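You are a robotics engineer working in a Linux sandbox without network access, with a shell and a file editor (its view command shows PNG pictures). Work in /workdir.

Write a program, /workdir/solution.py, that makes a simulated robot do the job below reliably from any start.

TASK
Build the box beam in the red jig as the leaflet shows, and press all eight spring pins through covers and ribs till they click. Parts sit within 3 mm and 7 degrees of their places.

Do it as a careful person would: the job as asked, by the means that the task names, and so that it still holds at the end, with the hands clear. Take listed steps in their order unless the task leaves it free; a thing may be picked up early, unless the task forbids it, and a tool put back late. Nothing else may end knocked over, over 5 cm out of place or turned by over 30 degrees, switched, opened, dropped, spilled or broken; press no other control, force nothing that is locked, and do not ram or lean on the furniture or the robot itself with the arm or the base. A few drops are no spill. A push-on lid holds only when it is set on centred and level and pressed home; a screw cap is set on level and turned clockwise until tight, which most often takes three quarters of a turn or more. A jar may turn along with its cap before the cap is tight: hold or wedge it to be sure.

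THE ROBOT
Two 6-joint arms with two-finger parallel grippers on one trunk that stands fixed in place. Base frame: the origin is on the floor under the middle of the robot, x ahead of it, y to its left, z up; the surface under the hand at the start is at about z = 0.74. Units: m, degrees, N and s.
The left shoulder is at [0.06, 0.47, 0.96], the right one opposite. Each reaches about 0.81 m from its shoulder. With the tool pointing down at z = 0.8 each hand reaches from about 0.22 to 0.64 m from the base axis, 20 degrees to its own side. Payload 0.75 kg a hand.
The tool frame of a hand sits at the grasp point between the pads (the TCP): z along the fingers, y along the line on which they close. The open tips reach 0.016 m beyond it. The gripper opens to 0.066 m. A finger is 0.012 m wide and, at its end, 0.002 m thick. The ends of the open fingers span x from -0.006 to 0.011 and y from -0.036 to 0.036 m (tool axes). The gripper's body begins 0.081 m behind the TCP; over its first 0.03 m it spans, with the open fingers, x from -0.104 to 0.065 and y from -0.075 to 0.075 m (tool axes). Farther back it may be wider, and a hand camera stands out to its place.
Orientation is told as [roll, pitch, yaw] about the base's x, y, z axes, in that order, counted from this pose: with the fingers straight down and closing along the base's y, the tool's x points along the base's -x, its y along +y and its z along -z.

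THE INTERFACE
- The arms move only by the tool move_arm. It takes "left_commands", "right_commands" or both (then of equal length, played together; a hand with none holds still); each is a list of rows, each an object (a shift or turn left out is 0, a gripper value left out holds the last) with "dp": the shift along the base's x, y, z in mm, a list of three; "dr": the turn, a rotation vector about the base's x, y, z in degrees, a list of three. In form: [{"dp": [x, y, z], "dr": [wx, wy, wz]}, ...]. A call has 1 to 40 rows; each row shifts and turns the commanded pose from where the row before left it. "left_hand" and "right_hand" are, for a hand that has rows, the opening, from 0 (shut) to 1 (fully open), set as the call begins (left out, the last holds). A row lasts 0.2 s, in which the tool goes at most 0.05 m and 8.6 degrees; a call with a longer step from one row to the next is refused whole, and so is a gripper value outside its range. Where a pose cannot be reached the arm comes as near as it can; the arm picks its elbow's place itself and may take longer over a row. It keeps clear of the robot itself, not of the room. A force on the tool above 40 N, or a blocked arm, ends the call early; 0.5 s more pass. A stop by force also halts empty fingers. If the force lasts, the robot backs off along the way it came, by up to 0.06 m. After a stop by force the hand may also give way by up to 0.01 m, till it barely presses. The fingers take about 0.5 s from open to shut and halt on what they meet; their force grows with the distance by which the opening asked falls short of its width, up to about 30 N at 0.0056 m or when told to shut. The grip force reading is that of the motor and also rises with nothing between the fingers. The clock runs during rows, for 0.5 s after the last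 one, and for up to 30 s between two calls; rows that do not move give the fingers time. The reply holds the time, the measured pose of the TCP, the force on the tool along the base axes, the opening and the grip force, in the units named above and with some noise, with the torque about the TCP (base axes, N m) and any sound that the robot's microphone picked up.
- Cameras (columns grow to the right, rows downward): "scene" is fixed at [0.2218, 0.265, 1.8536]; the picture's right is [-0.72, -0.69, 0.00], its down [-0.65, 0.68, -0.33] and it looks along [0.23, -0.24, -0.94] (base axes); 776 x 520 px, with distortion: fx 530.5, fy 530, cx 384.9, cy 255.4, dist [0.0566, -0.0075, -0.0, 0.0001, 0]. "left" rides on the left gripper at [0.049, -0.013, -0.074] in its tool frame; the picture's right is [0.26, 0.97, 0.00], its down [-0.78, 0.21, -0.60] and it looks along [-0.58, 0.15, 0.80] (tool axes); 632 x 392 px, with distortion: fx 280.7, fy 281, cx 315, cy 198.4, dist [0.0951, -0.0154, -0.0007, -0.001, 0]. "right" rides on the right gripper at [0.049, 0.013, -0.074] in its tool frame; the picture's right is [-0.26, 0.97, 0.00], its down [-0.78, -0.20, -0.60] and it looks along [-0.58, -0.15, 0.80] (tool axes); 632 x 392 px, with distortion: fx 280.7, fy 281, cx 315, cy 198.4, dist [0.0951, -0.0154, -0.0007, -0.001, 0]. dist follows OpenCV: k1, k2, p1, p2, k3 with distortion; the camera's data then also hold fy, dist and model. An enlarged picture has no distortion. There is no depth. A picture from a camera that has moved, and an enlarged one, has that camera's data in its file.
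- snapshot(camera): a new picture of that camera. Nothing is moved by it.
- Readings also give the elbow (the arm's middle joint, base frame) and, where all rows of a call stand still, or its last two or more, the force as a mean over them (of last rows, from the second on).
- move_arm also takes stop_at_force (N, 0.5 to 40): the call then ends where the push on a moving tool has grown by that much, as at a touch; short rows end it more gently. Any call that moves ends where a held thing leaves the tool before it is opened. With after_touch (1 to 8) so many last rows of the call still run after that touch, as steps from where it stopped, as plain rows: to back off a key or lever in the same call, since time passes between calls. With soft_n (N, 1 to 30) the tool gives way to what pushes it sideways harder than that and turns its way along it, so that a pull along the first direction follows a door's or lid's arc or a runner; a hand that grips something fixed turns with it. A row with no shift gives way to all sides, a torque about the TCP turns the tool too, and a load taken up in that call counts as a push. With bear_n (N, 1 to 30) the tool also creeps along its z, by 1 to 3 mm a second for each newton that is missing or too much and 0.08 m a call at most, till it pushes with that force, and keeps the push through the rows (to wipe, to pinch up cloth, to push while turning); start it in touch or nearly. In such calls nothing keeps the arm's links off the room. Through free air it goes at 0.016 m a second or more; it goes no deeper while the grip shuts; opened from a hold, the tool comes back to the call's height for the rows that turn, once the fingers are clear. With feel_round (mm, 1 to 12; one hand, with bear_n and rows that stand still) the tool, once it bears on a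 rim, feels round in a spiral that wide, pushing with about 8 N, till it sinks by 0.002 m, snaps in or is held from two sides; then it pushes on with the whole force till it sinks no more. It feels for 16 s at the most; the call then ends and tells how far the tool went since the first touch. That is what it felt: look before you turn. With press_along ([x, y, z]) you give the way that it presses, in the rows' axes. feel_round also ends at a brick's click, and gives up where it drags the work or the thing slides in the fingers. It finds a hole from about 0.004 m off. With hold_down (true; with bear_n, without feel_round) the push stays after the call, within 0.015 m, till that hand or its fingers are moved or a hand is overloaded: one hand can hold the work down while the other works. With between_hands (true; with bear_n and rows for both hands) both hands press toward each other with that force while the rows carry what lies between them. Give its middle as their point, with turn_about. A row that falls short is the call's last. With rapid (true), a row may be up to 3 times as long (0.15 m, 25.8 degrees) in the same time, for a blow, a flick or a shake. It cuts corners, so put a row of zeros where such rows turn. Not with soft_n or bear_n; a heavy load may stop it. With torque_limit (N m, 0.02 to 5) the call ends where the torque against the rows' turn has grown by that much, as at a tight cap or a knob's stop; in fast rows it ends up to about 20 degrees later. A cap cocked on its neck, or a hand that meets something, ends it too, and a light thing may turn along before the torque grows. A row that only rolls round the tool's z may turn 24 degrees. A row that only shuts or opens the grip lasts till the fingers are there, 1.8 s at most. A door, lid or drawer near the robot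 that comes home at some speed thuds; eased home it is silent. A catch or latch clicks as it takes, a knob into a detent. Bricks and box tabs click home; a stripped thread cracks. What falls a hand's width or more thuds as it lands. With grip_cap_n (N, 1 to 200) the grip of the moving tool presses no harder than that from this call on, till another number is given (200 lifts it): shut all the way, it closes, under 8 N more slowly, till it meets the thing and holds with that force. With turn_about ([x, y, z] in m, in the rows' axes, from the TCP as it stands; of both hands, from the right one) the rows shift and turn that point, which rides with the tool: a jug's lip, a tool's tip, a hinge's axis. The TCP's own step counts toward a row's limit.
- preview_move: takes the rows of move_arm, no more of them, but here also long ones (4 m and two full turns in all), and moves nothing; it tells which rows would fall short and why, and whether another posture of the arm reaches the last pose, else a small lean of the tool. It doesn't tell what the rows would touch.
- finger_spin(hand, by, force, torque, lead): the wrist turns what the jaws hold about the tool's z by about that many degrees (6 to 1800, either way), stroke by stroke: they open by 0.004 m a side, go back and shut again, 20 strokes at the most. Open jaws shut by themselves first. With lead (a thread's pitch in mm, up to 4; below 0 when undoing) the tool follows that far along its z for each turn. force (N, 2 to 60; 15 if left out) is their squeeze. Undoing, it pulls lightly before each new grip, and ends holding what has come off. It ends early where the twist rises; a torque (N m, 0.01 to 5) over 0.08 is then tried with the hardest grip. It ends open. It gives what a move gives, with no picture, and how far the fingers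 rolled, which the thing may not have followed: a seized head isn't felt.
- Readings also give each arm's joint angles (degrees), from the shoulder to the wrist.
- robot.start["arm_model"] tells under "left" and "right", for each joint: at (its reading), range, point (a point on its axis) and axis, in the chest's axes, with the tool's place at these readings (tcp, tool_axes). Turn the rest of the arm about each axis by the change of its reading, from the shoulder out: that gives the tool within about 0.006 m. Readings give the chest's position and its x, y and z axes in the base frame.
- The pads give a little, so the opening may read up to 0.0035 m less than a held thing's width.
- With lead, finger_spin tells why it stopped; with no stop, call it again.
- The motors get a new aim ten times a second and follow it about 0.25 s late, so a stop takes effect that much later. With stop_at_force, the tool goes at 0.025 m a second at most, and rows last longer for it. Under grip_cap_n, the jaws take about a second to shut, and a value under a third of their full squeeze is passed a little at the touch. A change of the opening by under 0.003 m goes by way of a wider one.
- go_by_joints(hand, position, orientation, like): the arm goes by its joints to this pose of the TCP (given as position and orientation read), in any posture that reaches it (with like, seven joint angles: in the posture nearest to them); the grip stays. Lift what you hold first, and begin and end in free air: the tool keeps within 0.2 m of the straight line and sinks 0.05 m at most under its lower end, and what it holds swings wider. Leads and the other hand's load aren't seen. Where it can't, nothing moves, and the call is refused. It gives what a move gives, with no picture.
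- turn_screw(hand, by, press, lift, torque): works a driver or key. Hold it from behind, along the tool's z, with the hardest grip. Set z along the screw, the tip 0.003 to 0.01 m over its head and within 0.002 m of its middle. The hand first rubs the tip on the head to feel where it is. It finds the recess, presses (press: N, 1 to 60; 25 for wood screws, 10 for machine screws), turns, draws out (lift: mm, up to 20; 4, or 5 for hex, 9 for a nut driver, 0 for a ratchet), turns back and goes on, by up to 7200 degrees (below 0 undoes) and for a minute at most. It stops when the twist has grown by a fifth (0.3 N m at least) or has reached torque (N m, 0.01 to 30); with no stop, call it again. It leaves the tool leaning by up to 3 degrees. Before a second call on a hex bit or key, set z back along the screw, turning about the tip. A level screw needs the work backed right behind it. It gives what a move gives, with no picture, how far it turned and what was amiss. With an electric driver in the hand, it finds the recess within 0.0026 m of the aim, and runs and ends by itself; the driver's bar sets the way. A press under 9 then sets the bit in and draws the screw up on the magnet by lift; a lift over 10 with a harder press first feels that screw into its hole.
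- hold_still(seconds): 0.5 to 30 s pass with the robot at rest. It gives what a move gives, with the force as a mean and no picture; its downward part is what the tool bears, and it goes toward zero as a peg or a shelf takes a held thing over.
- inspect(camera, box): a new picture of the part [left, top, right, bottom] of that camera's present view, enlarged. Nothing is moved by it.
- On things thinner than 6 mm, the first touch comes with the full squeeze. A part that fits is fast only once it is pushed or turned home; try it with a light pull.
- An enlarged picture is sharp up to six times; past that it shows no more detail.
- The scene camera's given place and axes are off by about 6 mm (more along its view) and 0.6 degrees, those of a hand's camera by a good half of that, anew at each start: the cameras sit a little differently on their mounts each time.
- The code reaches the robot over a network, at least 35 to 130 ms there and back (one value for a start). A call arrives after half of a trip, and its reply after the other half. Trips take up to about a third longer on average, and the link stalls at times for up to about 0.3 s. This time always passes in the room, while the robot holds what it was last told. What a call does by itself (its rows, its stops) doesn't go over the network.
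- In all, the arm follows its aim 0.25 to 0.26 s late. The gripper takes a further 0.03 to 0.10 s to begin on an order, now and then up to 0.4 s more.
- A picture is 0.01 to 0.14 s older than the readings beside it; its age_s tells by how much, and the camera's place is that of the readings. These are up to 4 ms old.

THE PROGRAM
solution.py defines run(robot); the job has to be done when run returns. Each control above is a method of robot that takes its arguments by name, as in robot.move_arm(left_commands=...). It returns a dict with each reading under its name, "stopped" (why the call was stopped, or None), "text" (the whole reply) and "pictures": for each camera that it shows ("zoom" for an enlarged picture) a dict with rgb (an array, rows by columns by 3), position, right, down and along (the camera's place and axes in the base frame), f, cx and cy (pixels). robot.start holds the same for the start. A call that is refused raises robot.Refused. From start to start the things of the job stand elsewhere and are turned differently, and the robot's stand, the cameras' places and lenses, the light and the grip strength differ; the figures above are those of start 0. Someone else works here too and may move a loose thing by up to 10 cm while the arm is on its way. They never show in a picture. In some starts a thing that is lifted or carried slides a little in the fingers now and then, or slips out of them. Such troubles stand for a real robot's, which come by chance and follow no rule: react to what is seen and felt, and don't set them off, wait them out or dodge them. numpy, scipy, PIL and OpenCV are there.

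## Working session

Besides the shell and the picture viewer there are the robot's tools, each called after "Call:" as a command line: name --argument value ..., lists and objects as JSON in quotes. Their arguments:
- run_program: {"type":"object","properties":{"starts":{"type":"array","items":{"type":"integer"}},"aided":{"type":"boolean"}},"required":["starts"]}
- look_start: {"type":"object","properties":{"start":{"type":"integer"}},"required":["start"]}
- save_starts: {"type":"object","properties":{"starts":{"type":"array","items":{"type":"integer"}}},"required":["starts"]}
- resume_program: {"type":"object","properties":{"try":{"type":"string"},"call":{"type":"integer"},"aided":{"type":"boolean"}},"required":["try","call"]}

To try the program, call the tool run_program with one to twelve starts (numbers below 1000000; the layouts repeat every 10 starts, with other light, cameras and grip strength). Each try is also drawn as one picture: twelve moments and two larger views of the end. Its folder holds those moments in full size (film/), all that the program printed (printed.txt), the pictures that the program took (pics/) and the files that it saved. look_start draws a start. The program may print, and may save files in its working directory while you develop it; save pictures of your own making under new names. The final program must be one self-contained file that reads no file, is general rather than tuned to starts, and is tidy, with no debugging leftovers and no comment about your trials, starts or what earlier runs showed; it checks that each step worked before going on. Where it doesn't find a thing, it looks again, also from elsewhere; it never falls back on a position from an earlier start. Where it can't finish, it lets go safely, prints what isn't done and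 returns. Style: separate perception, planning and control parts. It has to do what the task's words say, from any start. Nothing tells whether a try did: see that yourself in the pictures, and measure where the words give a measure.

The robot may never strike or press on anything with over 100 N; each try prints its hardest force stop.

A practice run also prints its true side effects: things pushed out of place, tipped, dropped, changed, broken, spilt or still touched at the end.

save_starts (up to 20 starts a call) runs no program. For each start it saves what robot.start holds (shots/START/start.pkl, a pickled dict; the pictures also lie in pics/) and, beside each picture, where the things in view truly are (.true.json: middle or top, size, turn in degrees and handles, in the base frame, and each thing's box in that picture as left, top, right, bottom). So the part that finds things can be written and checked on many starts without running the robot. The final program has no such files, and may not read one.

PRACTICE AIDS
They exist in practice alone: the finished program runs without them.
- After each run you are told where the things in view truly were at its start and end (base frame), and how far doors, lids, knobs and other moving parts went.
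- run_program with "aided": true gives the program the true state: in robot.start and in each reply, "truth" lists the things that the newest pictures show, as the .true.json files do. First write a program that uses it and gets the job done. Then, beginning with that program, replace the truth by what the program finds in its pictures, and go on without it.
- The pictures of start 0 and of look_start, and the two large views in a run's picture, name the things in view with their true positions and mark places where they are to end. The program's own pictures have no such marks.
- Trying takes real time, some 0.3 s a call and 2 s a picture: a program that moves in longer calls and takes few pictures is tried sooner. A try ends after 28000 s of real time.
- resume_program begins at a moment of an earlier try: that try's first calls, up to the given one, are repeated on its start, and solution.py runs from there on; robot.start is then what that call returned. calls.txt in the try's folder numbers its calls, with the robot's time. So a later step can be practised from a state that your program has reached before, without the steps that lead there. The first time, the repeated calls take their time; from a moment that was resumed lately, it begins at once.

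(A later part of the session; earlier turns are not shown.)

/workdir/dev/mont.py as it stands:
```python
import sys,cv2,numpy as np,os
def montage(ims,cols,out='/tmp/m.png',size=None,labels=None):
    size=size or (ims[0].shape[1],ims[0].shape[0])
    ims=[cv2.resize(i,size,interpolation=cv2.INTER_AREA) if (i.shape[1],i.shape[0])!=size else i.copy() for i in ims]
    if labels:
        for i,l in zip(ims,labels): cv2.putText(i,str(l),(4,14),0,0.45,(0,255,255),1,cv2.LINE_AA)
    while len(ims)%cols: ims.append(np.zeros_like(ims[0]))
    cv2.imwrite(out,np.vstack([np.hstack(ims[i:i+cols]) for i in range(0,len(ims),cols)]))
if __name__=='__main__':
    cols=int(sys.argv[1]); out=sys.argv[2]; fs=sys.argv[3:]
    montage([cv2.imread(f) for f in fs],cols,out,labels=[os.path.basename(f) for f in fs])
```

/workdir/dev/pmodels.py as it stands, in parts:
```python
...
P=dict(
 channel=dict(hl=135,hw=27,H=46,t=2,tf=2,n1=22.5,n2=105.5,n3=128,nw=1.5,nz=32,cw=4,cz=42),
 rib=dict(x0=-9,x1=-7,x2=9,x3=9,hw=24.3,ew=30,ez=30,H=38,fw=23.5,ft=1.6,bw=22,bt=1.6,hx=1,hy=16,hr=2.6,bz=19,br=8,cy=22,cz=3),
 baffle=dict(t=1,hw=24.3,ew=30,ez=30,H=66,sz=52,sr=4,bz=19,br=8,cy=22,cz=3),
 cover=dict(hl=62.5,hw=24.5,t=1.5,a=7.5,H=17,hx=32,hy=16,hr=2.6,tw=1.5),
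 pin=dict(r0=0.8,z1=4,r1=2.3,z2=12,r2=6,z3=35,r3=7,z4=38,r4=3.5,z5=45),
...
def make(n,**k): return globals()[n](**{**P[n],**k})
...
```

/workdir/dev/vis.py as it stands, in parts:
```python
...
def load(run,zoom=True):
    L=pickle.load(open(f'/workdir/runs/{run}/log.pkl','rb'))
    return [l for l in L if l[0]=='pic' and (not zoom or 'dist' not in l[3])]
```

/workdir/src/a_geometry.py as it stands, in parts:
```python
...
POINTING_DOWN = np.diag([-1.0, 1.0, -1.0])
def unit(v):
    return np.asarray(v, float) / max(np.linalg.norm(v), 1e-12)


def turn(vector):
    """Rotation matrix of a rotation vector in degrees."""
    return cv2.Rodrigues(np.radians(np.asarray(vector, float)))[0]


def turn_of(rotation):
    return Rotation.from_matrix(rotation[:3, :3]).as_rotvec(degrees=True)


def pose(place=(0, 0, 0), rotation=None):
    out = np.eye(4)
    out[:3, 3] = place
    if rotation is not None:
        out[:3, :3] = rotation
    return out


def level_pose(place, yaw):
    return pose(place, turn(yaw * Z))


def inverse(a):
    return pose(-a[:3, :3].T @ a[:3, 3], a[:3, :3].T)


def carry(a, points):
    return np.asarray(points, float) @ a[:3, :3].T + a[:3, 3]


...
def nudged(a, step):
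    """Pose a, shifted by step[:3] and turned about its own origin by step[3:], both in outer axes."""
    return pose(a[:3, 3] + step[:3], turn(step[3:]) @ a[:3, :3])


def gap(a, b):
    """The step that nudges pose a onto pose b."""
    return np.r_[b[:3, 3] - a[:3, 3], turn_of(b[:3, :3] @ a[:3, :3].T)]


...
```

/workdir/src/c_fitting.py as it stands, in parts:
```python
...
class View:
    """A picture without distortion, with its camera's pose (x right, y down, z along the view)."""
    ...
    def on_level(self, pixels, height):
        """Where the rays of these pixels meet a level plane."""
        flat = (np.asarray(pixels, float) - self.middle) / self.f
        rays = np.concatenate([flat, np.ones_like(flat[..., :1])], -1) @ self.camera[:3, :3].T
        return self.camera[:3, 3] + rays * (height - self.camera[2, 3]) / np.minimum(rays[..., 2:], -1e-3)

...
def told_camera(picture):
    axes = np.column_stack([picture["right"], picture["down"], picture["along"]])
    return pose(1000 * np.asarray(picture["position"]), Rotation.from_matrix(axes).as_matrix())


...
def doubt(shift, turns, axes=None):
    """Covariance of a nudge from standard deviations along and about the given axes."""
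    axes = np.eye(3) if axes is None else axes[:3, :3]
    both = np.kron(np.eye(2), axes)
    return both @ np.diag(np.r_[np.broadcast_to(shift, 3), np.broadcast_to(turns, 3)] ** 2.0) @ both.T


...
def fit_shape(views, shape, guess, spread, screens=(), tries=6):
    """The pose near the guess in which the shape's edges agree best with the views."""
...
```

View /tmp/m.png

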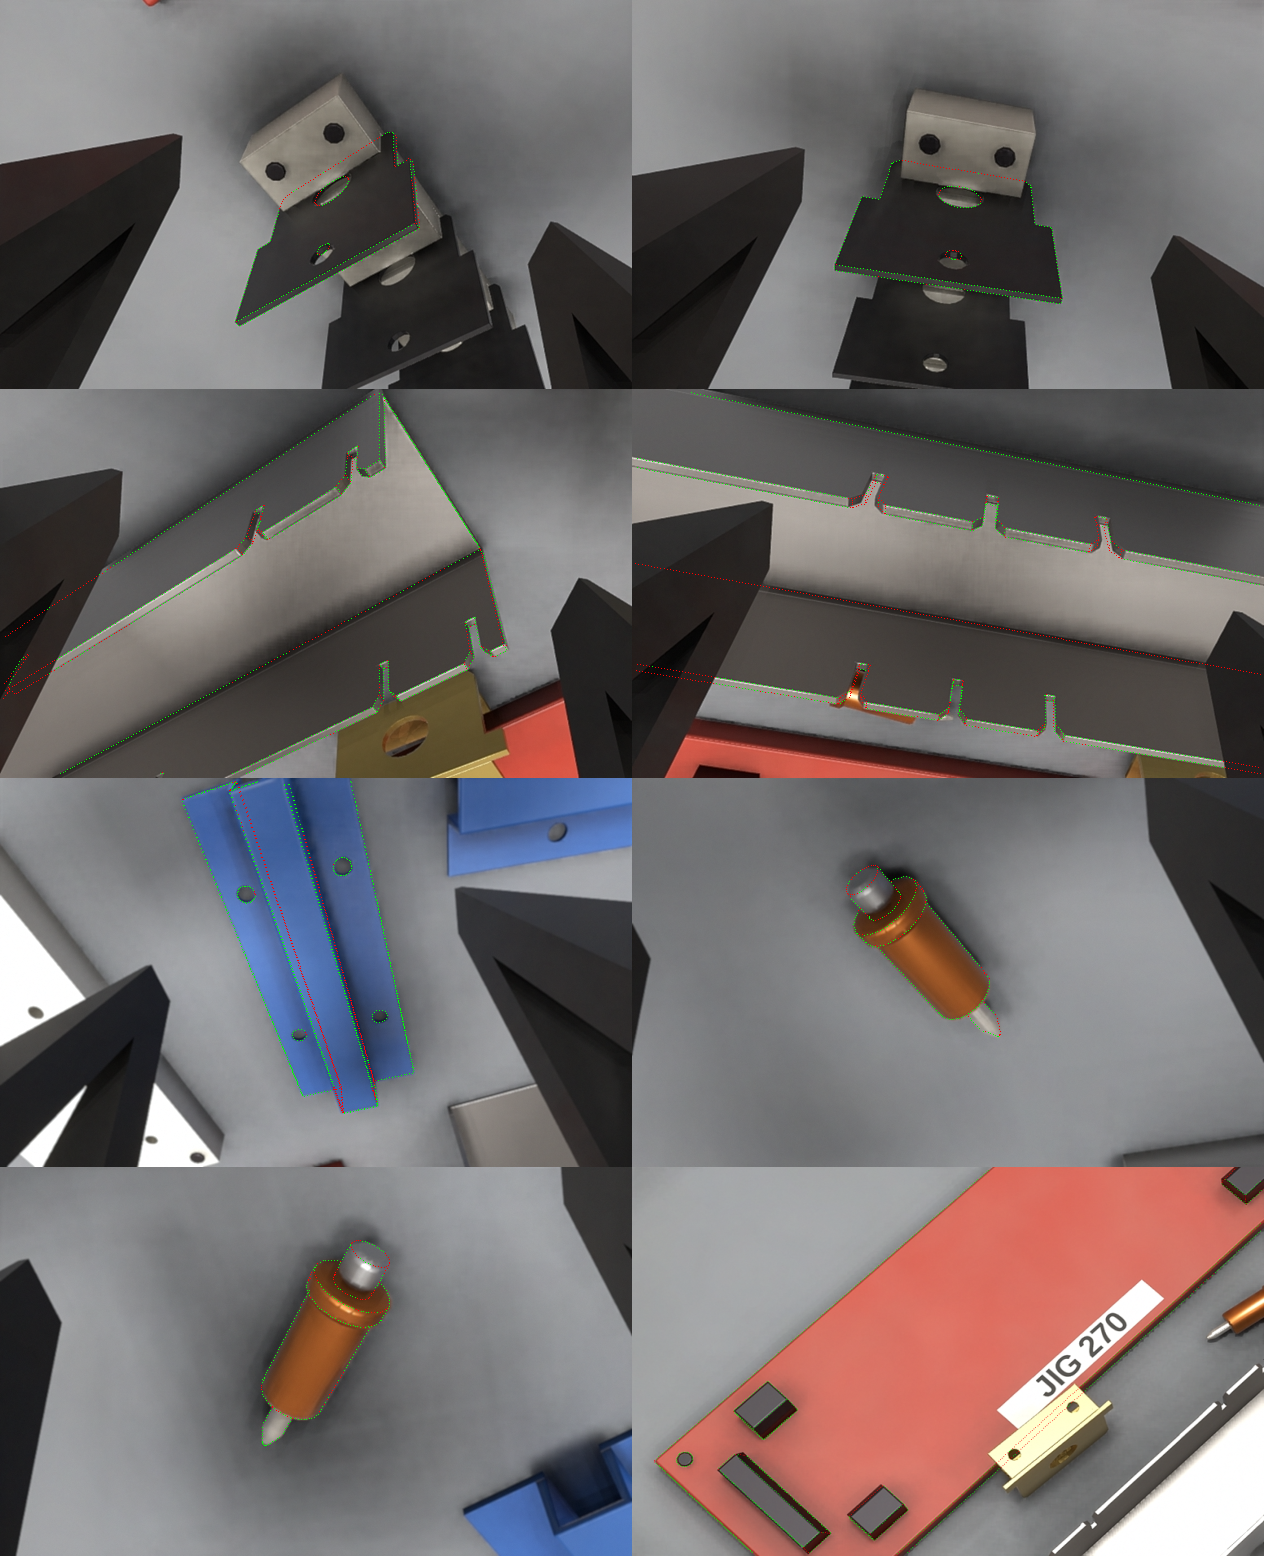

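```bash
cd /workdir; cat > src/d_kinematics.py <<'E'

# ======================================================================================
# PLANNING: the arms' kinematics
# ======================================================================================

USED_JOINTS = [0, 1, 3, 4, 5, 6]


def about_y(degrees):
    c, s = np.cos(np.radians(degrees)), np.sin(np.radians(degrees))
    return np.array([[c, 0, s], [0, 1, 0], [-s, 0, c]])


def about_z(degrees):
    c, s = np.cos(np.radians(degrees)), np.sin(np.radians(degrees))
    return np.array([[c, -s, 0], [s, c, 0], [0, 0, 1]])


class Linkage:
    """An arm as its readings describe it: waist, shoulder, elbow and a wrist of three joints."""

    def __init__(self, model, chest):
        points = 1000 * (np.array(model["point"]) + chest)
        self.shoulder, self.sense = points[1], model["axis"][0][2]
        upper = points[3] - points[1]
        self.upper, self.fore = np.linalg.norm(upper), np.linalg.norm(points[5] - points[3])
        self.hand = np.linalg.norm(1000 * (np.array(model["tcp"]) + chest) - points[5])
        self.crook = np.degrees(np.arctan2(upper @ np.cross(model["axis"][1], Z), upper[2])) - model["at"][1]
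        self.limits = np.array(model["range"])[USED_JOINTS]

    def chain(self, q):
        """The tool's pose, and a point on each joint's axis with that axis."""
        waist = about_z(self.sense * q[0])
        elbow = self.shoulder + self.upper * waist @ about_y(q[1] + self.crook)[:, 2]
        forearm = waist @ about_y(q[1] + q[2]) @ about_z(self.sense * q[3])
        wrist = elbow + self.fore * forearm[:, 2]
        tool = forearm @ about_y(q[4]) @ about_z(self.sense * q[5])
        points = np.array([self.shoulder, self.shoulder, elbow, wrist, wrist, wrist])
        axes = np.array([self.sense * Z, waist[:, 1], waist[:, 1],
                         self.sense * forearm[:, 2], forearm[:, 1], self.sense * tool[:, 2]])
        return pose(wrist + self.hand * tool[:, 2], tool), points, axes

    def tool(self, q):
        return self.chain(q)[0]

    def jacobian(self, q):
        """The tool's nudge for one degree of each joint."""
        tool, points, axes = self.chain(q)
        return np.vstack([np.cross(axes, tool[:3, 3] - points).T * (np.pi / 180), axes.T])

    def solve(self, tool, near=None):
        """Joint angles for a tool pose, with the elbow up and the wrist bent down; None if out of reach."""
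        reach = tool[:3, 3] - self.hand * tool[:3, 2] - self.shoulder
        span = np.linalg.norm(reach)
        cosine = (span ** 2 - self.upper ** 2 - self.fore ** 2) / (2 * self.upper * self.fore)
        if abs(cosine) >= 1:
            return None
        bend, bearing = np.arccos(cosine), np.degrees(np.arctan2(reach[1], reach[0]))
        lean = np.degrees(np.arctan2(np.hypot(reach[0], reach[1]), reach[2])
                          - np.arctan2(self.fore * np.sin(bend), self.upper + self.fore * cosine))
        rest = (about_z(bearing) @ about_y(lean + np.degrees(bend))).T @ tool[:3, :3]
        wrist = np.degrees([self.sense * np.arctan2(rest[1, 2], rest[0, 2]), np.arccos(np.clip(rest[2, 2], -1, 1)),
                            self.sense * np.arctan2(rest[2, 1], -rest[2, 0])])
        q = np.r_[self.sense * bearing, lean - self.crook, np.degrees(bend) + self.crook, wrist]
        if near is not None:
            q[5] += 360 * np.round((near[5] - q[5]) / 360)
        return q
E
cat > dev/base1.py <<'E'

import pickle,time
LOG=[]
def read_pose(r,h): return pose(1000*np.array(r[h+'_position']),Rotation.from_euler('xyz',r[h+'_orientation'],degrees=True).as_matrix()@POINTING_DOWN)
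class A:
    def __init__(s,robot,side):
        s.robot=robot; s.side=side; s.r=robot.start
        s.k=Linkage(s.r['arm_model'][side],s.r['chest position'])
        s.aim=s.k.solve(read_pose(s.r,side))
    def q(s): return np.array(s.r[s.side+'_joint angles'])[USED_JOINTS]
    def goq(s,q,grip=None,still=0,step=35,**k):
        q=np.array(q,float); n=1
        while True:
            T=[s.k.tool(s.aim+(q-s.aim)*i/n) for i in range(n+1)]
            g=np.array([gap(a,b) for a,b in zip(T,T[1:])])
            if np.linalg.norm(g[:,:3],axis=1).max()<step and np.linalg.norm(g[:,3:],axis=1).max()<8: break
            n+=1
        rows=[{'dp':list(a[:3]),'dr':list(a[3:])} for a in g]+[{'dp':[0,0,0]}]*still
        if grip is not None: k[s.side+'_hand']=grip
        for i in range(0,len(rows),40):
            s.r=s.robot.move_arm(**{s.side+'_commands':rows[i:i+40]},**k)
        s.aim=q
        LOG.append(('move',s.side,q.copy(),{a:b for a,b in s.r.items() if a not in('pictures','truth')}))
        if s.r['stopped']: print(s.r['stopped'])
        return s.r
    def go(s,T,**k):
        q=s.k.solve(T); assert q is not None
        return s.goq(q,**k)
    def pic(s,box=None,cam=None,tag=''):
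        cam=cam or s.side
        r=s.robot.snapshot(camera=cam) if box is None else s.robot.inspect(camera=cam,box=[int(b) for b in box])
        p=list(r['pictures'].values())[0]
        LOG.append(('pic',cam,tag,p,s.aim.copy(),{a:b for a,b in s.r.items() if a not in('pictures','truth')}))
        return p
    def zoom_at(s,X,z,tag='',cam=None):
        p0=s.robot.start['pictures'][cam or s.side]; C=told_camera(p0)
        if cam is None: C=read_pose(s.r,s.side)@inverse(read_pose(s.robot.start,s.side))@C
        c=carry(inverse(C),X)
        u,v=p0['cx']+p0['f']*c[0]/c[2],p0['cy']+p0['f']*c[1]/c[2]
        H,W=p0['rgb'].shape[:2]; w,h=W/z/2,H/z/2
        u=np.clip(u,w,W-w); v=np.clip(v,h,H-h)
        return s.pic([u-w,v-h,u+w,v+h],cam,tag)
def save(robot): pickle.dump(LOG,open('log.pkl','wb')); pickle.dump({k:v for k,v in robot.start.items()},open('start.pkl','wb')); print('\n'*3000)
E
cat src/a_geometry.py src/c_fitting.py src/d_kinematics.py dev/base1.py > solution.py; cat >> solution.py <<'E'
def run(robot):
    L=A(robot,'left'); R=A(robot,'right')
    print(L.k.__dict__, R.k.__dict__, L.aim, L.q(), R.aim, R.q())
    park={'left':pose((300,520,1000),POINTING_DOWN),'right':pose((300,-520,1000),POINTING_DOWN)}
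    L.go(park['left']); R.go(park['right'])
    v=View(L.pic(cam='scene',tag='scene'))
    hsv=cv2.cvtColor(v.rgb,cv2.COLOR_RGB2HSV); m=(((hsv[...,0]<6)|(hsv[...,0]>174))&(hsv[...,1]>100)).astype('u1')
    n,lab,st,cen=cv2.connectedComponentsWithStats(m); J=v.on_level(cen[1+st[1:,4].argmax()],750); print(J)
    L.zoom_at(J,3,cam='scene',tag='jigscene')
    rng=np.random.default_rng(int(abs(J[0]*100)))
    for a,sg in ((L,1),(R,-1)):
        mount=inverse(read_pose(robot.start,a.side))@told_camera(robot.start['pictures'][a.side])
        cnt=0
        while cnt<22:
            tgt=J+[0,rng.choice([sg,sg,sg,-sg])*rng.uniform(90,130),0]
            t=rng.normal(size=3)*25; t[2]=0
            Rm=turn(t)@turn(rng.uniform(-180,180)*Z)@POINTING_DOWN
            ray=Rm@unit(np.array([0,0,rng.uniform(10,60)])-mount[:3,3])
            T=pose(tgt-ray*rng.uniform(190,330)-Rm@mount[:3,3],Rm)
            q=a.k.solve(T)
            if q is None or q[2]<30 or q[4]<25 or q[4]>120 or abs(q[3])>100 or abs(q[5])>170 or q[1]>66 or T[2,3]<860 or np.linalg.norm(t)>45 or T[0,3]>620 or T[0,3]<300: continue
            path=[a.k.tool(a.aim+(q-a.aim)*u) for u in np.linspace(0,1,20)]
            if min(p[2,3] for p in path)<850 or max(p[0,3] for p in path)>630: continue
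            a.goq(q,still=2); a.zoom_at(tgt,1.7,tag='cal'); cnt+=1
        # joint play
        T=pose(J+[-110,sg*110,130],turn([0,-20,0])@POINTING_DOWN); a.go(T,still=2); q0=a.aim.copy()
        for k in range(12):
            a.goq(q0+rng.uniform(-1,1,6)*[1.5,1,1,2.5,1.5,2.5],still=0); a.zoom_at(J+[0,sg*110,0],2,tag='play')
        a.go(pose((400,sg*380,1000),POINTING_DOWN))
        for g in (0.6,0.25,0.0,1.0):
            a.goq(a.aim,grip=g,still=3); a.pic([0,0,632,392],tag='fing'); a.pic([190,70,440,225],tag='fingz')
        a.go(park[a.side])
    save(robot)
E
```

```text
(no output)
```

Call:
run_program --starts '[5,12,9]' --aided true

```text
start 5: the program ran to its end; ended at 227 s after 170 calls; force stops 0; side effects: none; picture: runs/006_start5/film.png
truly, at the start (base frame, m): notched channel middle [0.378, -0.001, 0.763], turned 94.0 degrees; flanged rib middle [0.364, 0.207, 0.759], turned -17.0 degrees; flanged rib middle [0.375, 0.382, 0.759], turned 89.0 degrees; flanged rib middle [0.458, 0.429, 0.759], turned -146.0 degrees; flanged rib middle [0.666, 0.227, 0.759], turned -126.0 degrees; baffle plate middle [0.545, 0.38, 0.779], turned -90.0 degrees; baffle plate middle [0.545, 0.34, 0.779], turned -90.0 degrees; baffle plate middle [0.545, 0.3, 0.779], turned -90.0 degrees; hat cover middle [0.36, -0.292, 0.748], turned 118.0 degrees; hat cover middle [0.493, -0.366, 0.748], turned -8.0 degrees; spring pin middle [0.627, -0.06, 0.746], turned -172.0 degrees; spring pin middle [0.625, 0.085, 0.746], turned -41.0 degrees; spring pin middle [0.27, 0.052, 0.746], turned 42.0 degrees; spring pin middle [0.407, -0.194, 0.746], turned 87.0 degrees; spring pin middle [0.673, -0.129, 0.746], turned 168.0 degrees; spring pin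 middle [0.442, -0.119, 0.746], turned -159.0 degrees
truly, at the end (base frame, m): notched channel middle [0.378, -0.001, 0.763], turned 94.0 degrees; flanged rib middle [0.364, 0.207, 0.759], turned -17.0 degrees; flanged rib middle [0.375, 0.382, 0.759], turned 89.0 degrees; flanged rib middle [0.458, 0.429, 0.759], turned -146.0 degrees; flanged rib middle [0.666, 0.227, 0.759], turned -126.0 degrees; baffle plate middle [0.545, 0.38, 0.779], turned -90.0 degrees; baffle plate middle [0.545, 0.34, 0.779], turned -90.0 degrees; baffle plate middle [0.545, 0.3, 0.779], turned -90.0 degrees; hat cover middle [0.36, -0.292, 0.748], turned 118.0 degrees; hat cover middle [0.493, -0.366, 0.748], turned -8.0 degrees; spring pin middle [0.627, -0.06, 0.746], turned -172.0 degrees; spring pin middle [0.625, 0.085, 0.746], turned -41.0 degrees; spring pin middle [0.27, 0.052, 0.746], turned 42.0 degrees; spring pin middle [0.407, -0.194, 0.746], turned 87.0 degrees; spring pin middle [0.673, -0.129, 0.746], turned 168.0 degrees; spring pin middle [0.442, -0.119, 0.746], turned -159.0 degrees

start 12: the program ran to its end; ended at 262 s after 171 calls; force stops 0; side effects: none; picture: runs/006_start12/film.png
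truly, at the start (base frame, m): notched channel middle [0.361, 0.056, 0.763], turned -92.0 degrees; flanged rib middle [0.353, 0.348, 0.759], turned 74.0 degrees; flanged rib middle [0.272, 0.064, 0.759], turned -168.0 degrees; flanged rib middle [0.282, 0.24, 0.759], turned -38.0 degrees; flanged rib middle [0.409, 0.283, 0.759], turned 154.0 degrees; baffle plate middle [0.545, 0.28, 0.779], turned -90.0 degrees; baffle plate middle [0.545, 0.24, 0.779], turned -90.0 degrees; baffle plate middle [0.545, 0.2, 0.779], turned -90.0 degrees; hat cover middle [0.331, -0.393, 0.748], turned 42.0 degrees; hat cover middle [0.443, -0.352, 0.748], turned -96.0 degrees; spring pin middle [0.581, -0.224, 0.746], turned -110.0 degrees; spring pin middle [0.688, -0.272, 0.746], turned -158.0 degrees; spring pin middle [0.583, -0.359, 0.746], turned 164.0 degrees; spring pin middle [0.39, -0.145, 0.746], turned -93.0 degrees; spring pin middle [0.603, -0.076, 0.746], turned -159.0 degrees; spring pin middle [0.354, -0.239, 0.746], turned -173.0 degrees
truly, at the end (base frame, m): notched channel middle [0.361, 0.056, 0.763], turned -92.0 degrees; flanged rib middle [0.353, 0.348, 0.759], turned 74.0 degrees; flanged rib middle [0.272, 0.064, 0.759], turned -168.0 degrees; flanged rib middle [0.282, 0.24, 0.759], turned -38.0 degrees; flanged rib middle [0.409, 0.283, 0.759], turned 154.0 degrees; baffle plate middle [0.545, 0.28, 0.779], turned -90.0 degrees; baffle plate middle [0.545, 0.24, 0.779], turned -90.0 degrees; baffle plate middle [0.545, 0.2, 0.779], turned -90.0 degrees; hat cover middle [0.331, -0.393, 0.748], turned 42.0 degrees; hat cover middle [0.443, -0.352, 0.748], turned -96.0 degrees; spring pin middle [0.581, -0.224, 0.746], turned -110.0 degrees;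 spring pin middle [0.688, -0.272, 0.746], turned -158.0 degrees; spring pin middle [0.583, -0.359, 0.746], turned 164.0 degrees; spring pin middle [0.39, -0.145, 0.746], turned -93.0 degrees; spring pin middle [0.603, -0.076, 0.746], turned -159.0 degrees; spring pin middle [0.354, -0.239, 0.746], turned -173.0 degrees

start 9: the program ran to its end; ended at 253 s after 170 calls; force stops 0; side effects: none; picture: runs/006_start9/film.png
truly, at the start (base frame, m): notched channel middle [0.43, 0.003, 0.763], turned -91.0 degrees; flanged rib middle [0.335, 0.25, 0.759], turned 172.0 degrees; flanged rib middle [0.551, 0.401, 0.759], turned 100.0 degrees; flanged rib middle [0.708, 0.134, 0.759], turned -164.0 degrees; flanged rib middle [0.438, 0.419, 0.759], turned 165.0 degrees; baffle plate middle [0.595, 0.33, 0.779], turned -90.0 degrees; baffle plate middle [0.595, 0.29, 0.779], turned -90.0 degrees; baffle plate middle [0.595, 0.25, 0.779], turned -90.0 degrees; hat cover middle [0.328, -0.219, 0.748], turned -91.0 degrees; hat cover middle [0.438, -0.237, 0.748], turned 113.0 degrees; spring pin middle [0.65, -0.228, 0.746], turned 49.0 degrees; spring pin middle [0.679, -0.443, 0.746], turned -152.0 degrees; spring pin middle [0.356, -0.377, 0.746], turned -179.0 degrees; spring pin middle [0.648, -0.061, 0.746], turned 153.0 degrees; spring pin middle [0.432, -0.395, 0.746], turned -77.0 degrees; spring pin middle [0.346, 0.046, 0.746], turned -84.0 degrees
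truly, at the end (base frame, m): notched channel middle [0.43, 0.003, 0.763], turned -91.0 degrees; flanged rib middle [0.335, 0.25, 0.759], turned 172.0 degrees; flanged rib middle [0.551, 0.401, 0.759], turned 100.0 degrees; flanged rib middle [0.708, 0.134, 0.759], turned -164.0 degrees; flanged rib middle [0.438, 0.419, 0.759], turned 165.0 degrees; baffle plate middle [0.595, 0.33, 0.779], turned -90.0 degrees; baffle plate middle [0.595, 0.29, 0.779], turned -90.0 degrees; baffle plate middle [0.595, 0.25, 0.779], turned -90.0 degrees; hat cover middle [0.328, -0.219, 0.748], turned -91.0 degrees; hat cover middle [0.438, -0.237, 0.748], turned 113.0 degrees; spring pin middle [0.65, -0.228, 0.746], turned 49.0 degrees; spring pin middle [0.679, -0.443, 0.746], turned -152.0 degrees; spring pin middle [0.356, -0.377, 0.746], turned -179.0 degrees; spring pin middle [0.648, -0.061, 0.746], turned 153.0 degrees; spring pin middle [0.432, -0.395, 0.746], turned -77.0 degrees; spring pin middle [0.346, 0.046, 0.746], turned -84.0 degrees
```

```bash
cd /workdir; head -c 900 runs/006_start5/printed.txt; cat >> dev/vis.py <<'E'
exec(open('/workdir/src/d_kinematics.py').read())
def read_pose(r,h): return pose(1000*np.array(r[h+'_position']),Rotation.from_euler('xyz',r[h+'_orientation'],degrees=True).as_matrix()@POINTING_DOWN)
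E
cat > /tmp/a.py <<'E'
import sys; sys.path.insert(0,'/workdir/dev')
from vis import *
pm.P['jig'].update(hl=165,hw=55,H=10,e0=135.5,e1=148.3,ew=27.2,bh=22,ch=3.2,cz=15,s0=105,s1=125,w0=27.5,w1=43.3,bx=155,by=45,br=3.5)
out={}
for run,J in (('006_start5',(500,20,740)),('006_start12',(500,-30,740)),('006_start9',(550,20,740))):
    pics=load(run); J=level_pose(J,90)
    v=View([p for p in pics if p[2]=='jigscene'][0][3]); f=fit_shape([v],pm.make('jig'),J,doubt((15,15,5),(.6,.6,1))); print(run,f.support,f.at[:3,3],gap(J,f.at))
    for side in ('left','right'):
        res=[]
        for p in pics:
            if p[1]==side and p[2] in('cal','play'):
                v=View(p[3]); tgt=v.on_level(v.size/2,750)
                f=fit_shape([v],pm.make('jig'),J,doubt((14,14,8),(2.5,2.5,3.5)),tries=12); res.append((p,f))
        print(side,np.array([f.support for p,f in res])); out[run,side]=[(f.at,f.support) for p,f in res]
pickle.dump(out,open('/tmp/cal.pkl','wb'))
pics=load('006_start5'); montage([p[3]['rgb'][:,:,::-1] for p in pics if p[2] in('fing','fingz') and p[1]=='right'],2)
E
python3 /tmp/a.py
```

```text
{'shoulder': array([ 59.8, 470. , 960. ]), 'sense': -1.0, 'upper': np.float64(305.85339625382613), 'fore': np.float64(300.01234974580626), 'hand': np.float64(199.7276645835524), 'crook': np.float64(11.222976457829997), 'limits': array([[-175.,  175.],
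       [-104.,   70.],
       [   2.,  178.],
       [-175.,  175.],
       [-105.,  126.],
       [-175.,  175.]])} {'shoulder': array([  59.8, -470. ,  960. ]), 'sense': 1.0, 'upper': np.float64(305.80827326938044), 'fore': np.float64(300.00809989065294), 'hand': np.float64(199.71887742524495), 'crook': np.float64(11.227231955045982), 'limits': array([[-175.,  175.],
       [-104.,   70.],
       [   2.,  178.],
       [-175.,  175.],
       [-105.,  126.],
       [-175.,  175.]])} [5.06093601e+01 8.97630672e+00 8.00956504e+01 1.62383478e-02
 9.18498447e+01 5.04060884e+01] [50.6  9.  80.1  0.1 91.9 50.4] [51.0912411  11.613442   83.344890006_start5 0.8252045548617307 [496.15  57.19 730.03] [-3.85 37.19 -9.97  0.02  0.86  0.02]
left [0.62 0.68 0.7  0.68 0.56 0.76 0.71 0.67 0.62 0.75 0.71 0.78 0.72 0.53 0.75 0.79 0.75 0.57 0.63 0.79 0.59 0.71 0.61 0.61 0.57 0.62 0.61 0.62 0.61 0.62 0.62 0.62 0.62
 0.57]
right [0.79 0.76 0.58 0.78 0.74 0.5  0.69 0.65 0.4  0.68 0.71 0.74 0.78 0.78 0.72 0.61 0.79 0.84 0.76 0.56 0.77 0.78 0.71 0.7  0.66 0.65 0.65 0.61 0.61 0.7  0.44 0.68 0.66
 0.61]
006_start12 0.8245789249830989 [509.9  -44.25 748.46] [  9.9  -14.25   8.46  -0.24   0.67  -0.2 ]
left [0.7  0.76 0.75 0.78 0.73 0.7  0.56 0.75 0.73 0.74 0.72 0.72 0.55 0.81 0.63 0.72 0.73 0.76 0.75 0.6  0.76 0.79 0.57 0.61 0.6  0.59 0.58 0.58 0.58 0.57 0.59 0.57 0.58
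 0.58]
right [0.57 0.83 0.68 0.7  0.75 0.68 0.72 0.72 0.73 0.76 0.75 0.72 0.56 0.75 0.79 0.75 0.72 0.66 0.75 0.76 0.76 0.74 0.65 0.6  0.6  0.59 0.61 0.58 0.61 0.58 0.56 0.57 0.6
 0.64]
006_start9 0.8074454893535483 [579.98  17.37 743.43] [29.98 -2.63  3.43  0.03  0.47  0.22]
left [0.53 0.58 0.5  0.74 0.72 0.76 0.83 0.73 0.74 0.68 0.78 0.67 0.7  0.75 0.65 0.71 0.67 0.66 0.66 0.67 0.67 0.68 0.59 0.61 0.59 0.59 0.64 0.63 0.58 0.58 0.58 0.61 0.64
 0.6 ]
right [0.64 0.6  0.68 0.72 0.77 0.73 0.66 0.8  0.73 0.55 0.72 0.71 0.73 0.71 0.73 0.81 0.75 0.49 0.8  0.69 0.72 0.52 0.66 0.73 0.68 0.63 0.57 0.71 0.69 0.67 0.71 0.64 0.67
 0.55]
```

View /tmp/m.png

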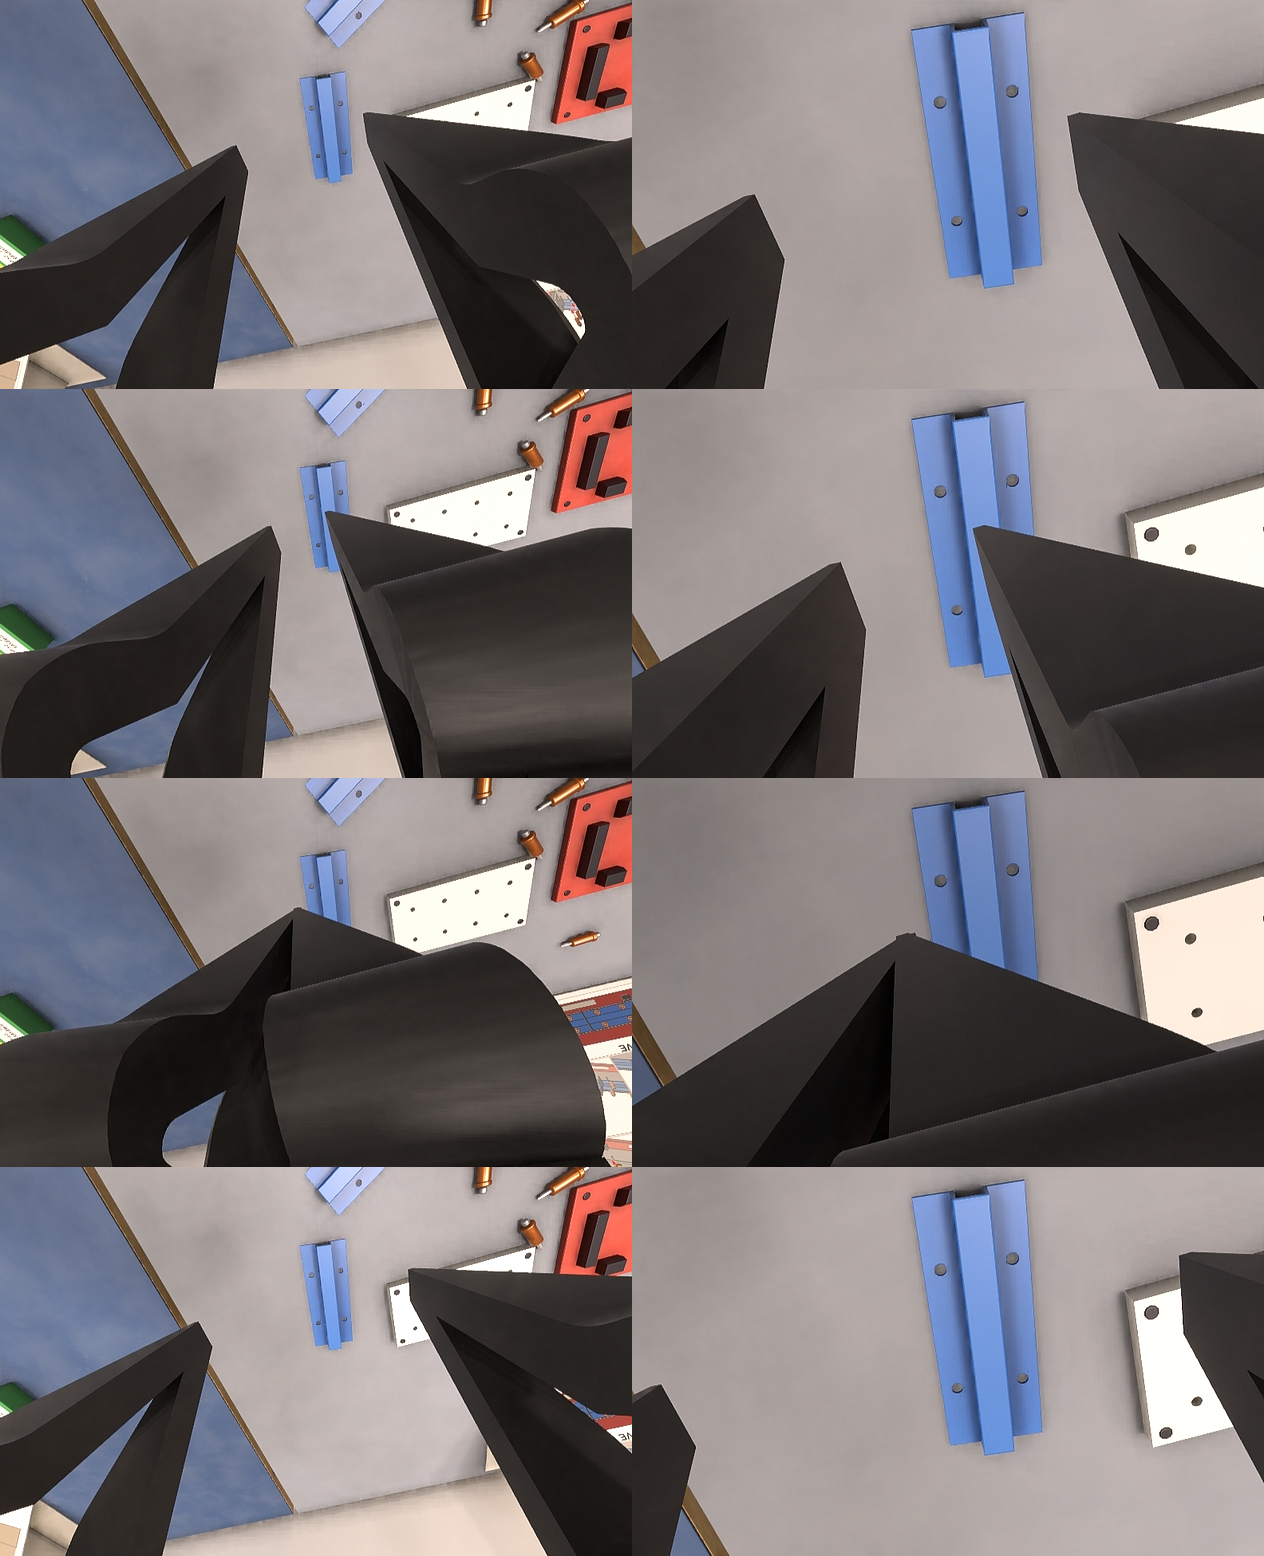

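```bash
cd /workdir; cat > /tmp/b.py <<'E'
import sys; sys.path.insert(0,'/workdir/dev')
from vis import *
from scipy.optimize import least_squares
for i in range(10):
    s=pickle.load(open(f'shots/{i}/start.pkl','rb'))
    m=inverse(read_pose(s,'left'))@told_camera(s['pictures']['left']); print(i,m[:3,3],m[:3,2],s['pictures']['left']['f'],s['pictures']['left']['cx'],s['pictures']['right']['f'],s['pictures']['left']['rgb'].shape)
out=pickle.load(open('/tmp/cal.pkl','rb'))
for run,J0 in (('006_start5',(500,50,740)),('006_start12',(500,-30,740)),('006_start9',(550,20,740))):
  st=pickle.load(open(f'runs/{run}/start.pkl','rb'))
  for side in ('left','right'):
    k=Linkage(st['arm_model'][side],st['chest position'])
    pics=[p for p in load(run) if p[1]==side and p[2] in('cal','play')]
    ms=[inverse(read_pose(p[5],side))@told_camera(p[3]) for p in pics]
    M=nudged(ms[0],np.mean([gap(ms[0],m) for m in ms],0))
    D=[]
    for p,(at,sup) in zip(pics,out[run,side]):
        C=told_camera(p[3]); q=k.solve(C@inverse(M),p[4]); D.append((q,inverse(at)@C,sup,p[4],p[2]))
    def grav(q):
        tool,pts,ax=k.chain(q); com=[( (pts[1]+pts[2])/2,0.8,1),((pts[2]+pts[3])/2,0.7,2),(pts[3]+90*tool[:3,2],0.8,5)]
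        t=np.zeros(6)
        for c,m,last in com:
            for j in range(last+1): t[j]+=np.cross(c-pts[j],[0,0,-9.81*m])@ax[j]/1000
        return t
    def res(x,mode,sel):
        J=level_pose((J0[0]+x[0],J0[1]+x[1],740),90+x[2]); r=[]
        for q,C,sup,aim,tag in sel:
            qq=q+x[3:9]+(x[15:21]*grav(q) if mode>0 else 0)+(x[21:27]*np.clip((aim-q)/0.2,-1,1) if mode>1 else 0)
            T=k.tool(qq)@pose(x[9:12],turn(x[12:15]))@M
            # error at jig point looked at
            pt=C[:3,3]+C[:3,2]*0; ray=C[:3,2]; pt=C[:3,3]+ray*(10-C[2,3])/ray[2]
            E=T@inverse(J@C); P=carry(J,pt)
            r.append(np.r_[carry(E,P)-P,turn_of(E)*3])
        return np.r_[np.ravel(r),x[:3]/30,x[3:9]/4,x[9:12]/3,x[12:15]/0.4,x[15:21]/2,x[21:27]/0.5]
    sel=[d for d in D if d[2]>0.55]
    for mode in (0,1,2):
        o=least_squares(res,np.zeros(27),args=(mode,sel),loss='soft_l1',f_scale=1.0); r=o.fun[:6*len(sel)].reshape(-1,6)
        print(run,side,mode,'rms',np.median(np.abs(r),0)*1.48/[1,1,1,3,3,3],'jig',o.x[:3],'off',o.x[3:9],'mnt',o.x[9:15],*((('g',o.x[15:21]) if mode else ())+(('b',o.x[21:]) if mode>1 else ())))
    pl=[i for i,d in enumerate(sel) if d[4]=='play']; print('   play resid sd',r[pl].std(0)/[1,1,1,3,3,3])
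E
python3 /tmp/b.py
```

```text
0 [ 49.27 -12.56 -73.23] [-0.58  0.16  0.8 ] 280.7 315.0 280.7 (392, 632, 3)
1 [ 49.47 -13.12 -72.94] [-0.58  0.15  0.8 ] 280.7 315.0 280.7 (392, 632, 3)
2 [ 47.49 -12.8  -73.22] [-0.58  0.15  0.8 ] 280.7 315.0 280.7 (392, 632, 3)
3 [ 48.32 -13.8  -73.45] [-0.58  0.15  0.8 ] 280.7 315.0 280.7 (392, 632, 3)
4 [ 49.19 -12.15 -73.05] [-0.58  0.15  0.8 ] 280.7 315.0 280.7 (392, 632, 3)
5 [ 48.32 -13.87 -73.27] [-0.58  0.15  0.8 ] 280.7 315.0 280.7 (392, 632, 3)
6 [ 47.76 -13.17 -73.13] [-0.58  0.15  0.8 ] 280.7 315.0 280.7 (392, 632, 3)
7 [ 49.12 -12.35 -72.97] [-0.58  0.15  0.8 ] 280.7 315.0 280.7 (392, 632, 3)
8 [ 48.32 -11.95 -72.97] [-0.58  0.15  0.8 ] 280.7 315.0 280.7 (392, 632, 3)
9 [ 48.09 -13.63 -72.9 ] [-0.58  0.15  0.8 ] 280.7 315.0 280.7 (392, 632, 3)
006_start5 left 0 rms [0.96 0.37 0.9  0.31 0.38 0.06] jig [ 8.63  3.76 -0.76] off [ 0.83  0.05 -0.09 -0.69 -2.29  0.74] mnt [ 0.21  2.47 -6.65 -0.33 -0.09 -0.01]
006_start5 left 1 rms [0.63 0.29 0.47 0.34 0.35 0.08] jig [ 4.91  0.8  -1.13] off [ 1.27 -0.48  0.85 -0.67 -2.37  0.82] mnt [ 0.13  2.25 -7.31 -0.34 -0.09 -0.01] g [ 0.    0.07 -0.23 -0.31 -0.16  0.  ]
006_start5 left 2 rms [0.59 0.34 0.64 0.31 0.34 0.05] jig [ 4.32  0.05 -1.21] off [ 1.37 -0.48  0.69 -0.68 -2.37  0.83] mnt [ 0.17  2.43 -7.32 -0.39 -0.08 -0.01] g [-0.    0.07 -0.2  -0.4  -0.23  0.  ] b [-0.01 -0.01 -0.01 -0.08 -0.03  0.  ]
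   play resid sd [1.   0.16 0.19 0.14 0.61 0.05]
006_start5 right 0 rms [0.42 0.4  0.68 0.2  0.46 0.13] jig [ 5.95 11.97  0.  ] off [-1.06  0.04 -0.31  2.95  0.34 -1.11] mnt [-5.13  1.44  7.07 -0.24 -0.33 -0.01]
006_start5 right 1 rms [0.32 0.43 0.88 0.18 0.38 0.11] jig [ 6.06 11.65 -0.13] off [-1.05  0.45 -0.35  2.91  0.39 -0.96] mnt [-5.15  1.52  6.64 -0.24 -0.36 -0.01] g [-0.   -0.05  0.01  0.12 -0.48  0.  ]
006_start5 right 2 rms [0.36 0.51 0.85 0.15 0.3  0.11] jig [ 5.99 11.53 -0.15] off [-1.06  0.42 -0.25  2.94  0.39 -0.97] mnt [-5.04  1.36  6.61 -0.22 -0.37 -0.01] g [-0.   -0.05 -0.01  0.24 -0.6  -0.  ] b [ 0.01  0.    0.05  0.04 -0.    0.  ]
   play resid sd [0.38 0.17 0.33 0.1  0.23 0.05]
006_start12 left 0 rms [0.68 0.81 0.76 0.5  0.39 0.12] jig [ 3.17 -7.58 -0.38] off [ 1.59  0.27 -0.13 -5.03  0.67  3.82] mnt [-5.06  1.04 -0.15 -0.19 -0.32 -0.03]
006_start12 left 1 rms [0.64 0.63 0.39 0.39 0.35 0.07] jig [ 4.67 -7.32 -0.23] off [ 1.48  0.15  0.54 -5.01  0.67  3.86] mnt [-5.21  1.01 -1.12 -0.17 -0.27 -0.03] g [ 0.    0.05 -0.27 -0.65 -0.04  0.  ]
006_start12 left 2 rms [0.42 0.52 0.41 0.34 0.34 0.1 ] jig [ 4.84 -7.48 -0.27] off [ 1.46  0.23  0.23 -4.98  0.67  3.79] mnt [-4.98  1.17 -1.14 -0.17 -0.27 -0.03] g [-0.    0.04 -0.2  -0.67  0.04  0.  ] b [ 0.04 -0.02  0.04  0.01  0.04  0.06]
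   play resid sd [0.26 0.21 0.28 0.05 0.1  0.06]
006_start12 right 0 rms [0.28 0.39 0.48 0.21 0.54 0.15] jig [ 4.61 -4.91  0.74] off [ 0.99  0.07 -0.1  -0.78 -1.33  0.15] mnt [-1.19  0.27  1.85  0.14 -0.27  0.  ]
006_start12 right 1 rms [0.29 0.39 0.49 0.21 0.55 0.15] jig [ 4.81 -5.04  0.7 ] off [ 0.96  0.06 -0.01 -0.77 -1.33  0.18] mnt [-1.19  0.3   1.62  0.13 -0.27  0.  ] g [ 0.    0.01 -0.04 -0.1  -0.06  0.  ]
006_start12 right 2 rms [0.31 0.34 0.51 0.18 0.53 0.18] jig [ 4.84 -5.24  0.66] off [ 0.96  0.02  0.19 -0.79 -1.3   0.2 ] mnt [-1.29  0.36  1.62  0.12 -0.31  0.  ] g [-0.    0.01 -0.1  -0.06 -0.05 -0.  ] b [-0.    0.    0.01  0.05  0.03 -0.02]
   play resid sd [0.35 0.12 0.18 0.12 0.23 0.05]
006_start9 left 0 rms [0.56 0.76 0.93 0.29 0.49 0.11] jig [  6.27 -11.67  -0.51] off [ 1.54  0.28 -0.63 -3.89  0.03 -1.47] mnt [ 8.65 -1.77 -5.84 -0.36 -0.13  0.02]
006_start9 left 1 rms [0.55 0.48 0.77 0.21 0.53 0.11] jig [  7.27 -11.71  -0.38] off [ 1.49 -0.27  0.51 -3.86  0.02 -1.41] mnt [ 8.68 -1.81 -6.59 -0.34 -0.12  0.02] g [-0.    0.1  -0.42 -0.46  0.57  0.  ]
006_start9 left 2 rms [0.56 0.52 0.69 0.18 0.5  0.12] jig [  6.94 -11.61  -0.45] off [ 1.47 -0.04  0.74 -3.8  -0.02 -1.5 ] mnt [ 8.86 -1.56 -7.26 -0.34 -0.15  0.02] g [ 0.    0.08 -0.48 -0.48  0.28  0.  ] b [ 0.04 -0.01  0.07  0.09  0.05  0.08]
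   play resid sd [0.29 0.22 0.37 0.08 0.09 0.06]
006_start9 right 0 rms [0.56 0.31 0.55 0.12 0.56 0.14] jig [-2.72 -2.79  0.21] off [ 0.18 -0.   -0.35  1.66  1.52  0.76] mnt [ 5.51  0.65 -1.48 -0.01 -0.15  0.01]
006_start9 right 1 rms [0.47 0.43 0.46 0.13 0.54 0.14] jig [-2.48 -2.96  0.16] off [ 0.16  0.28 -0.54  1.66  1.56  0.79] mnt [ 5.46  0.6  -1.57  0.02 -0.17  0.01] g [ 0.   -0.03  0.06  0.13 -0.42  0.  ]
006_start9 right 2 rms [0.38 0.38 0.44 0.14 0.43 0.12] jig [-3.53 -2.78  0.27] off [ 0.16  0.37 -0.92  1.78  1.6   0.63] mnt [ 6.08  0.12 -1.96  0.06 -0.2   0.01] g [ 0.   -0.04  0.17  0.06 -0.56 -0.  ] b [ 0.04 -0.02  0.09 -0.   -0.01  0.06]
   play resid sd [0.22 0.26 0.2  0.05 0.08 0.04]
```

```bash
cd /workdir
cat src/a_geometry.py src/c_fitting.py src/d_kinematics.py dev/base1.py > solution.py; cat >> solution.py <<'E'
def run(robot):
    L=A(robot,'left'); R=A(robot,'right')
    L.go(pose((300,520,1000),POINTING_DOWN))
    for roll,g in ((0,1),(90,1),(0,0),(-90,0)):
        R.goq([60,-25,100,0,15,roll],grip=g,still=3)
        T=read_pose(R.r,'right'); R.zoom_at(carry(T,(0,0,-110)),2.2,cam='scene',tag='grip'); R.zoom_at(carry(T,(0,0,-35)),5,cam='scene',tag='gripz')
    R.goq([30,0,100,0,80,0],grip=1)
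    # behaviour of the commanded pose after a touch
    def line(T,n,**k):
        g=gap(R.k.tool(R.aim),T)/n
        r=robot.move_arm(right_commands=[{'dp':list(g[:3]),'dr':list(g[3:])}]*n,**k); R.r=r; R.aim=R.k.solve(T,R.aim)
        print(T[:3,3],r['time'],r['right_position'],r['right_orientation'],r['right_ft_force'],r['right_moment'],r['stopped'],[x for x in r['text'].split('\n') if not x.startswith(('left','right_','chest','time'))])
    R.go(pose((330,-420,800),POINTING_DOWN),grip=0,still=2)
    for z in (765,760,755,750,745,740,735,730,745,780): line(pose((330,-420,z),POINTING_DOWN),2)
    line(pose((330,-420,730),POINTING_DOWN),25,stop_at_force=6)
    line(pose((330,-420,730),POINTING_DOWN),2)
    line(pose((330,-420,780),POINTING_DOWN),4)
    line(pose((330,-420,745),POINTING_DOWN),4)
    line(pose((330,-420,745),POINTING_DOWN),10,bear_n=10)
    line(pose((330,-420,745),POINTING_DOWN),2)
    line(pose((330,-420,795),POINTING_DOWN),4)
    r=robot.go_by_joints(hand='right',position=[0.33,-0.42,0.85],orientation=[0,0,0]); print(r['text'])
    save(robot)
E
```

```text
(no output)
```

Call:
run_program --starts '[5]' --aided true

```text
start 5: the program ran to its end; ended at 51 s after 33 calls; force stops 2, the hardest at 53 N; side effects: none; picture: runs/007_start5/film.png
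truly, at the start (base frame, m): notched channel middle [0.378, -0.001, 0.763], turned 94.0 degrees; flanged rib middle [0.364, 0.207, 0.759], turned -17.0 degrees; flanged rib middle [0.375, 0.382, 0.759], turned 89.0 degrees; flanged rib middle [0.458, 0.429, 0.759], turned -146.0 degrees; flanged rib middle [0.666, 0.227, 0.759], turned -126.0 degrees; baffle plate middle [0.545, 0.38, 0.779], turned -90.0 degrees; baffle plate middle [0.545, 0.34, 0.779], turned -90.0 degrees; baffle plate middle [0.545, 0.3, 0.779], turned -90.0 degrees; hat cover middle [0.36, -0.292, 0.748], turned 118.0 degrees; hat cover middle [0.493, -0.366, 0.748], turned -8.0 degrees; spring pin middle [0.627, -0.06, 0.746], turned -172.0 degrees; spring pin middle [0.625, 0.085, 0.746], turned -41.0 degrees; spring pin middle [0.27, 0.052, 0.746], turned 42.0 degrees; spring pin middle [0.407, -0.194, 0.746], turned 87.0 degrees; spring pin middle [0.673, -0.129, 0.746], turned 168.0 degrees; spring pin middle [0.442, -0.119, 0.746], turned -159.0 degrees
truly, at the end (base frame, m): notched channel middle [0.378, -0.001, 0.763], turned 94.0 degrees; flanged rib middle [0.364, 0.207, 0.759], turned -17.0 degrees; flanged rib middle [0.375, 0.382, 0.759], turned 89.0 degrees; flanged rib middle [0.458, 0.429, 0.759], turned -146.0 degrees; flanged rib middle [0.666, 0.227, 0.759], turned -126.0 degrees; baffle plate middle [0.545, 0.38, 0.779], turned -90.0 degrees; baffle plate middle [0.545, 0.34, 0.779], turned -90.0 degrees; baffle plate middle [0.545, 0.3, 0.779], turned -90.0 degrees; hat cover middle [0.36, -0.292, 0.748], turned 118.0 degrees; hat cover middle [0.493, -0.366, 0.748], turned -8.0 degrees; spring pin middle [0.627, -0.06, 0.746], turned -172.0 degrees; spring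 pin middle [0.625, 0.085, 0.746], turned -41.0 degrees; spring pin middle [0.27, 0.052, 0.746], turned 42.0 degrees; spring pin middle [0.407, -0.194, 0.746], turned 87.0 degrees; spring pin middle [0.673, -0.129, 0.746], turned 168.0 degrees; spring pin middle [0.442, -0.119, 0.746], turned -159.0 degrees
```

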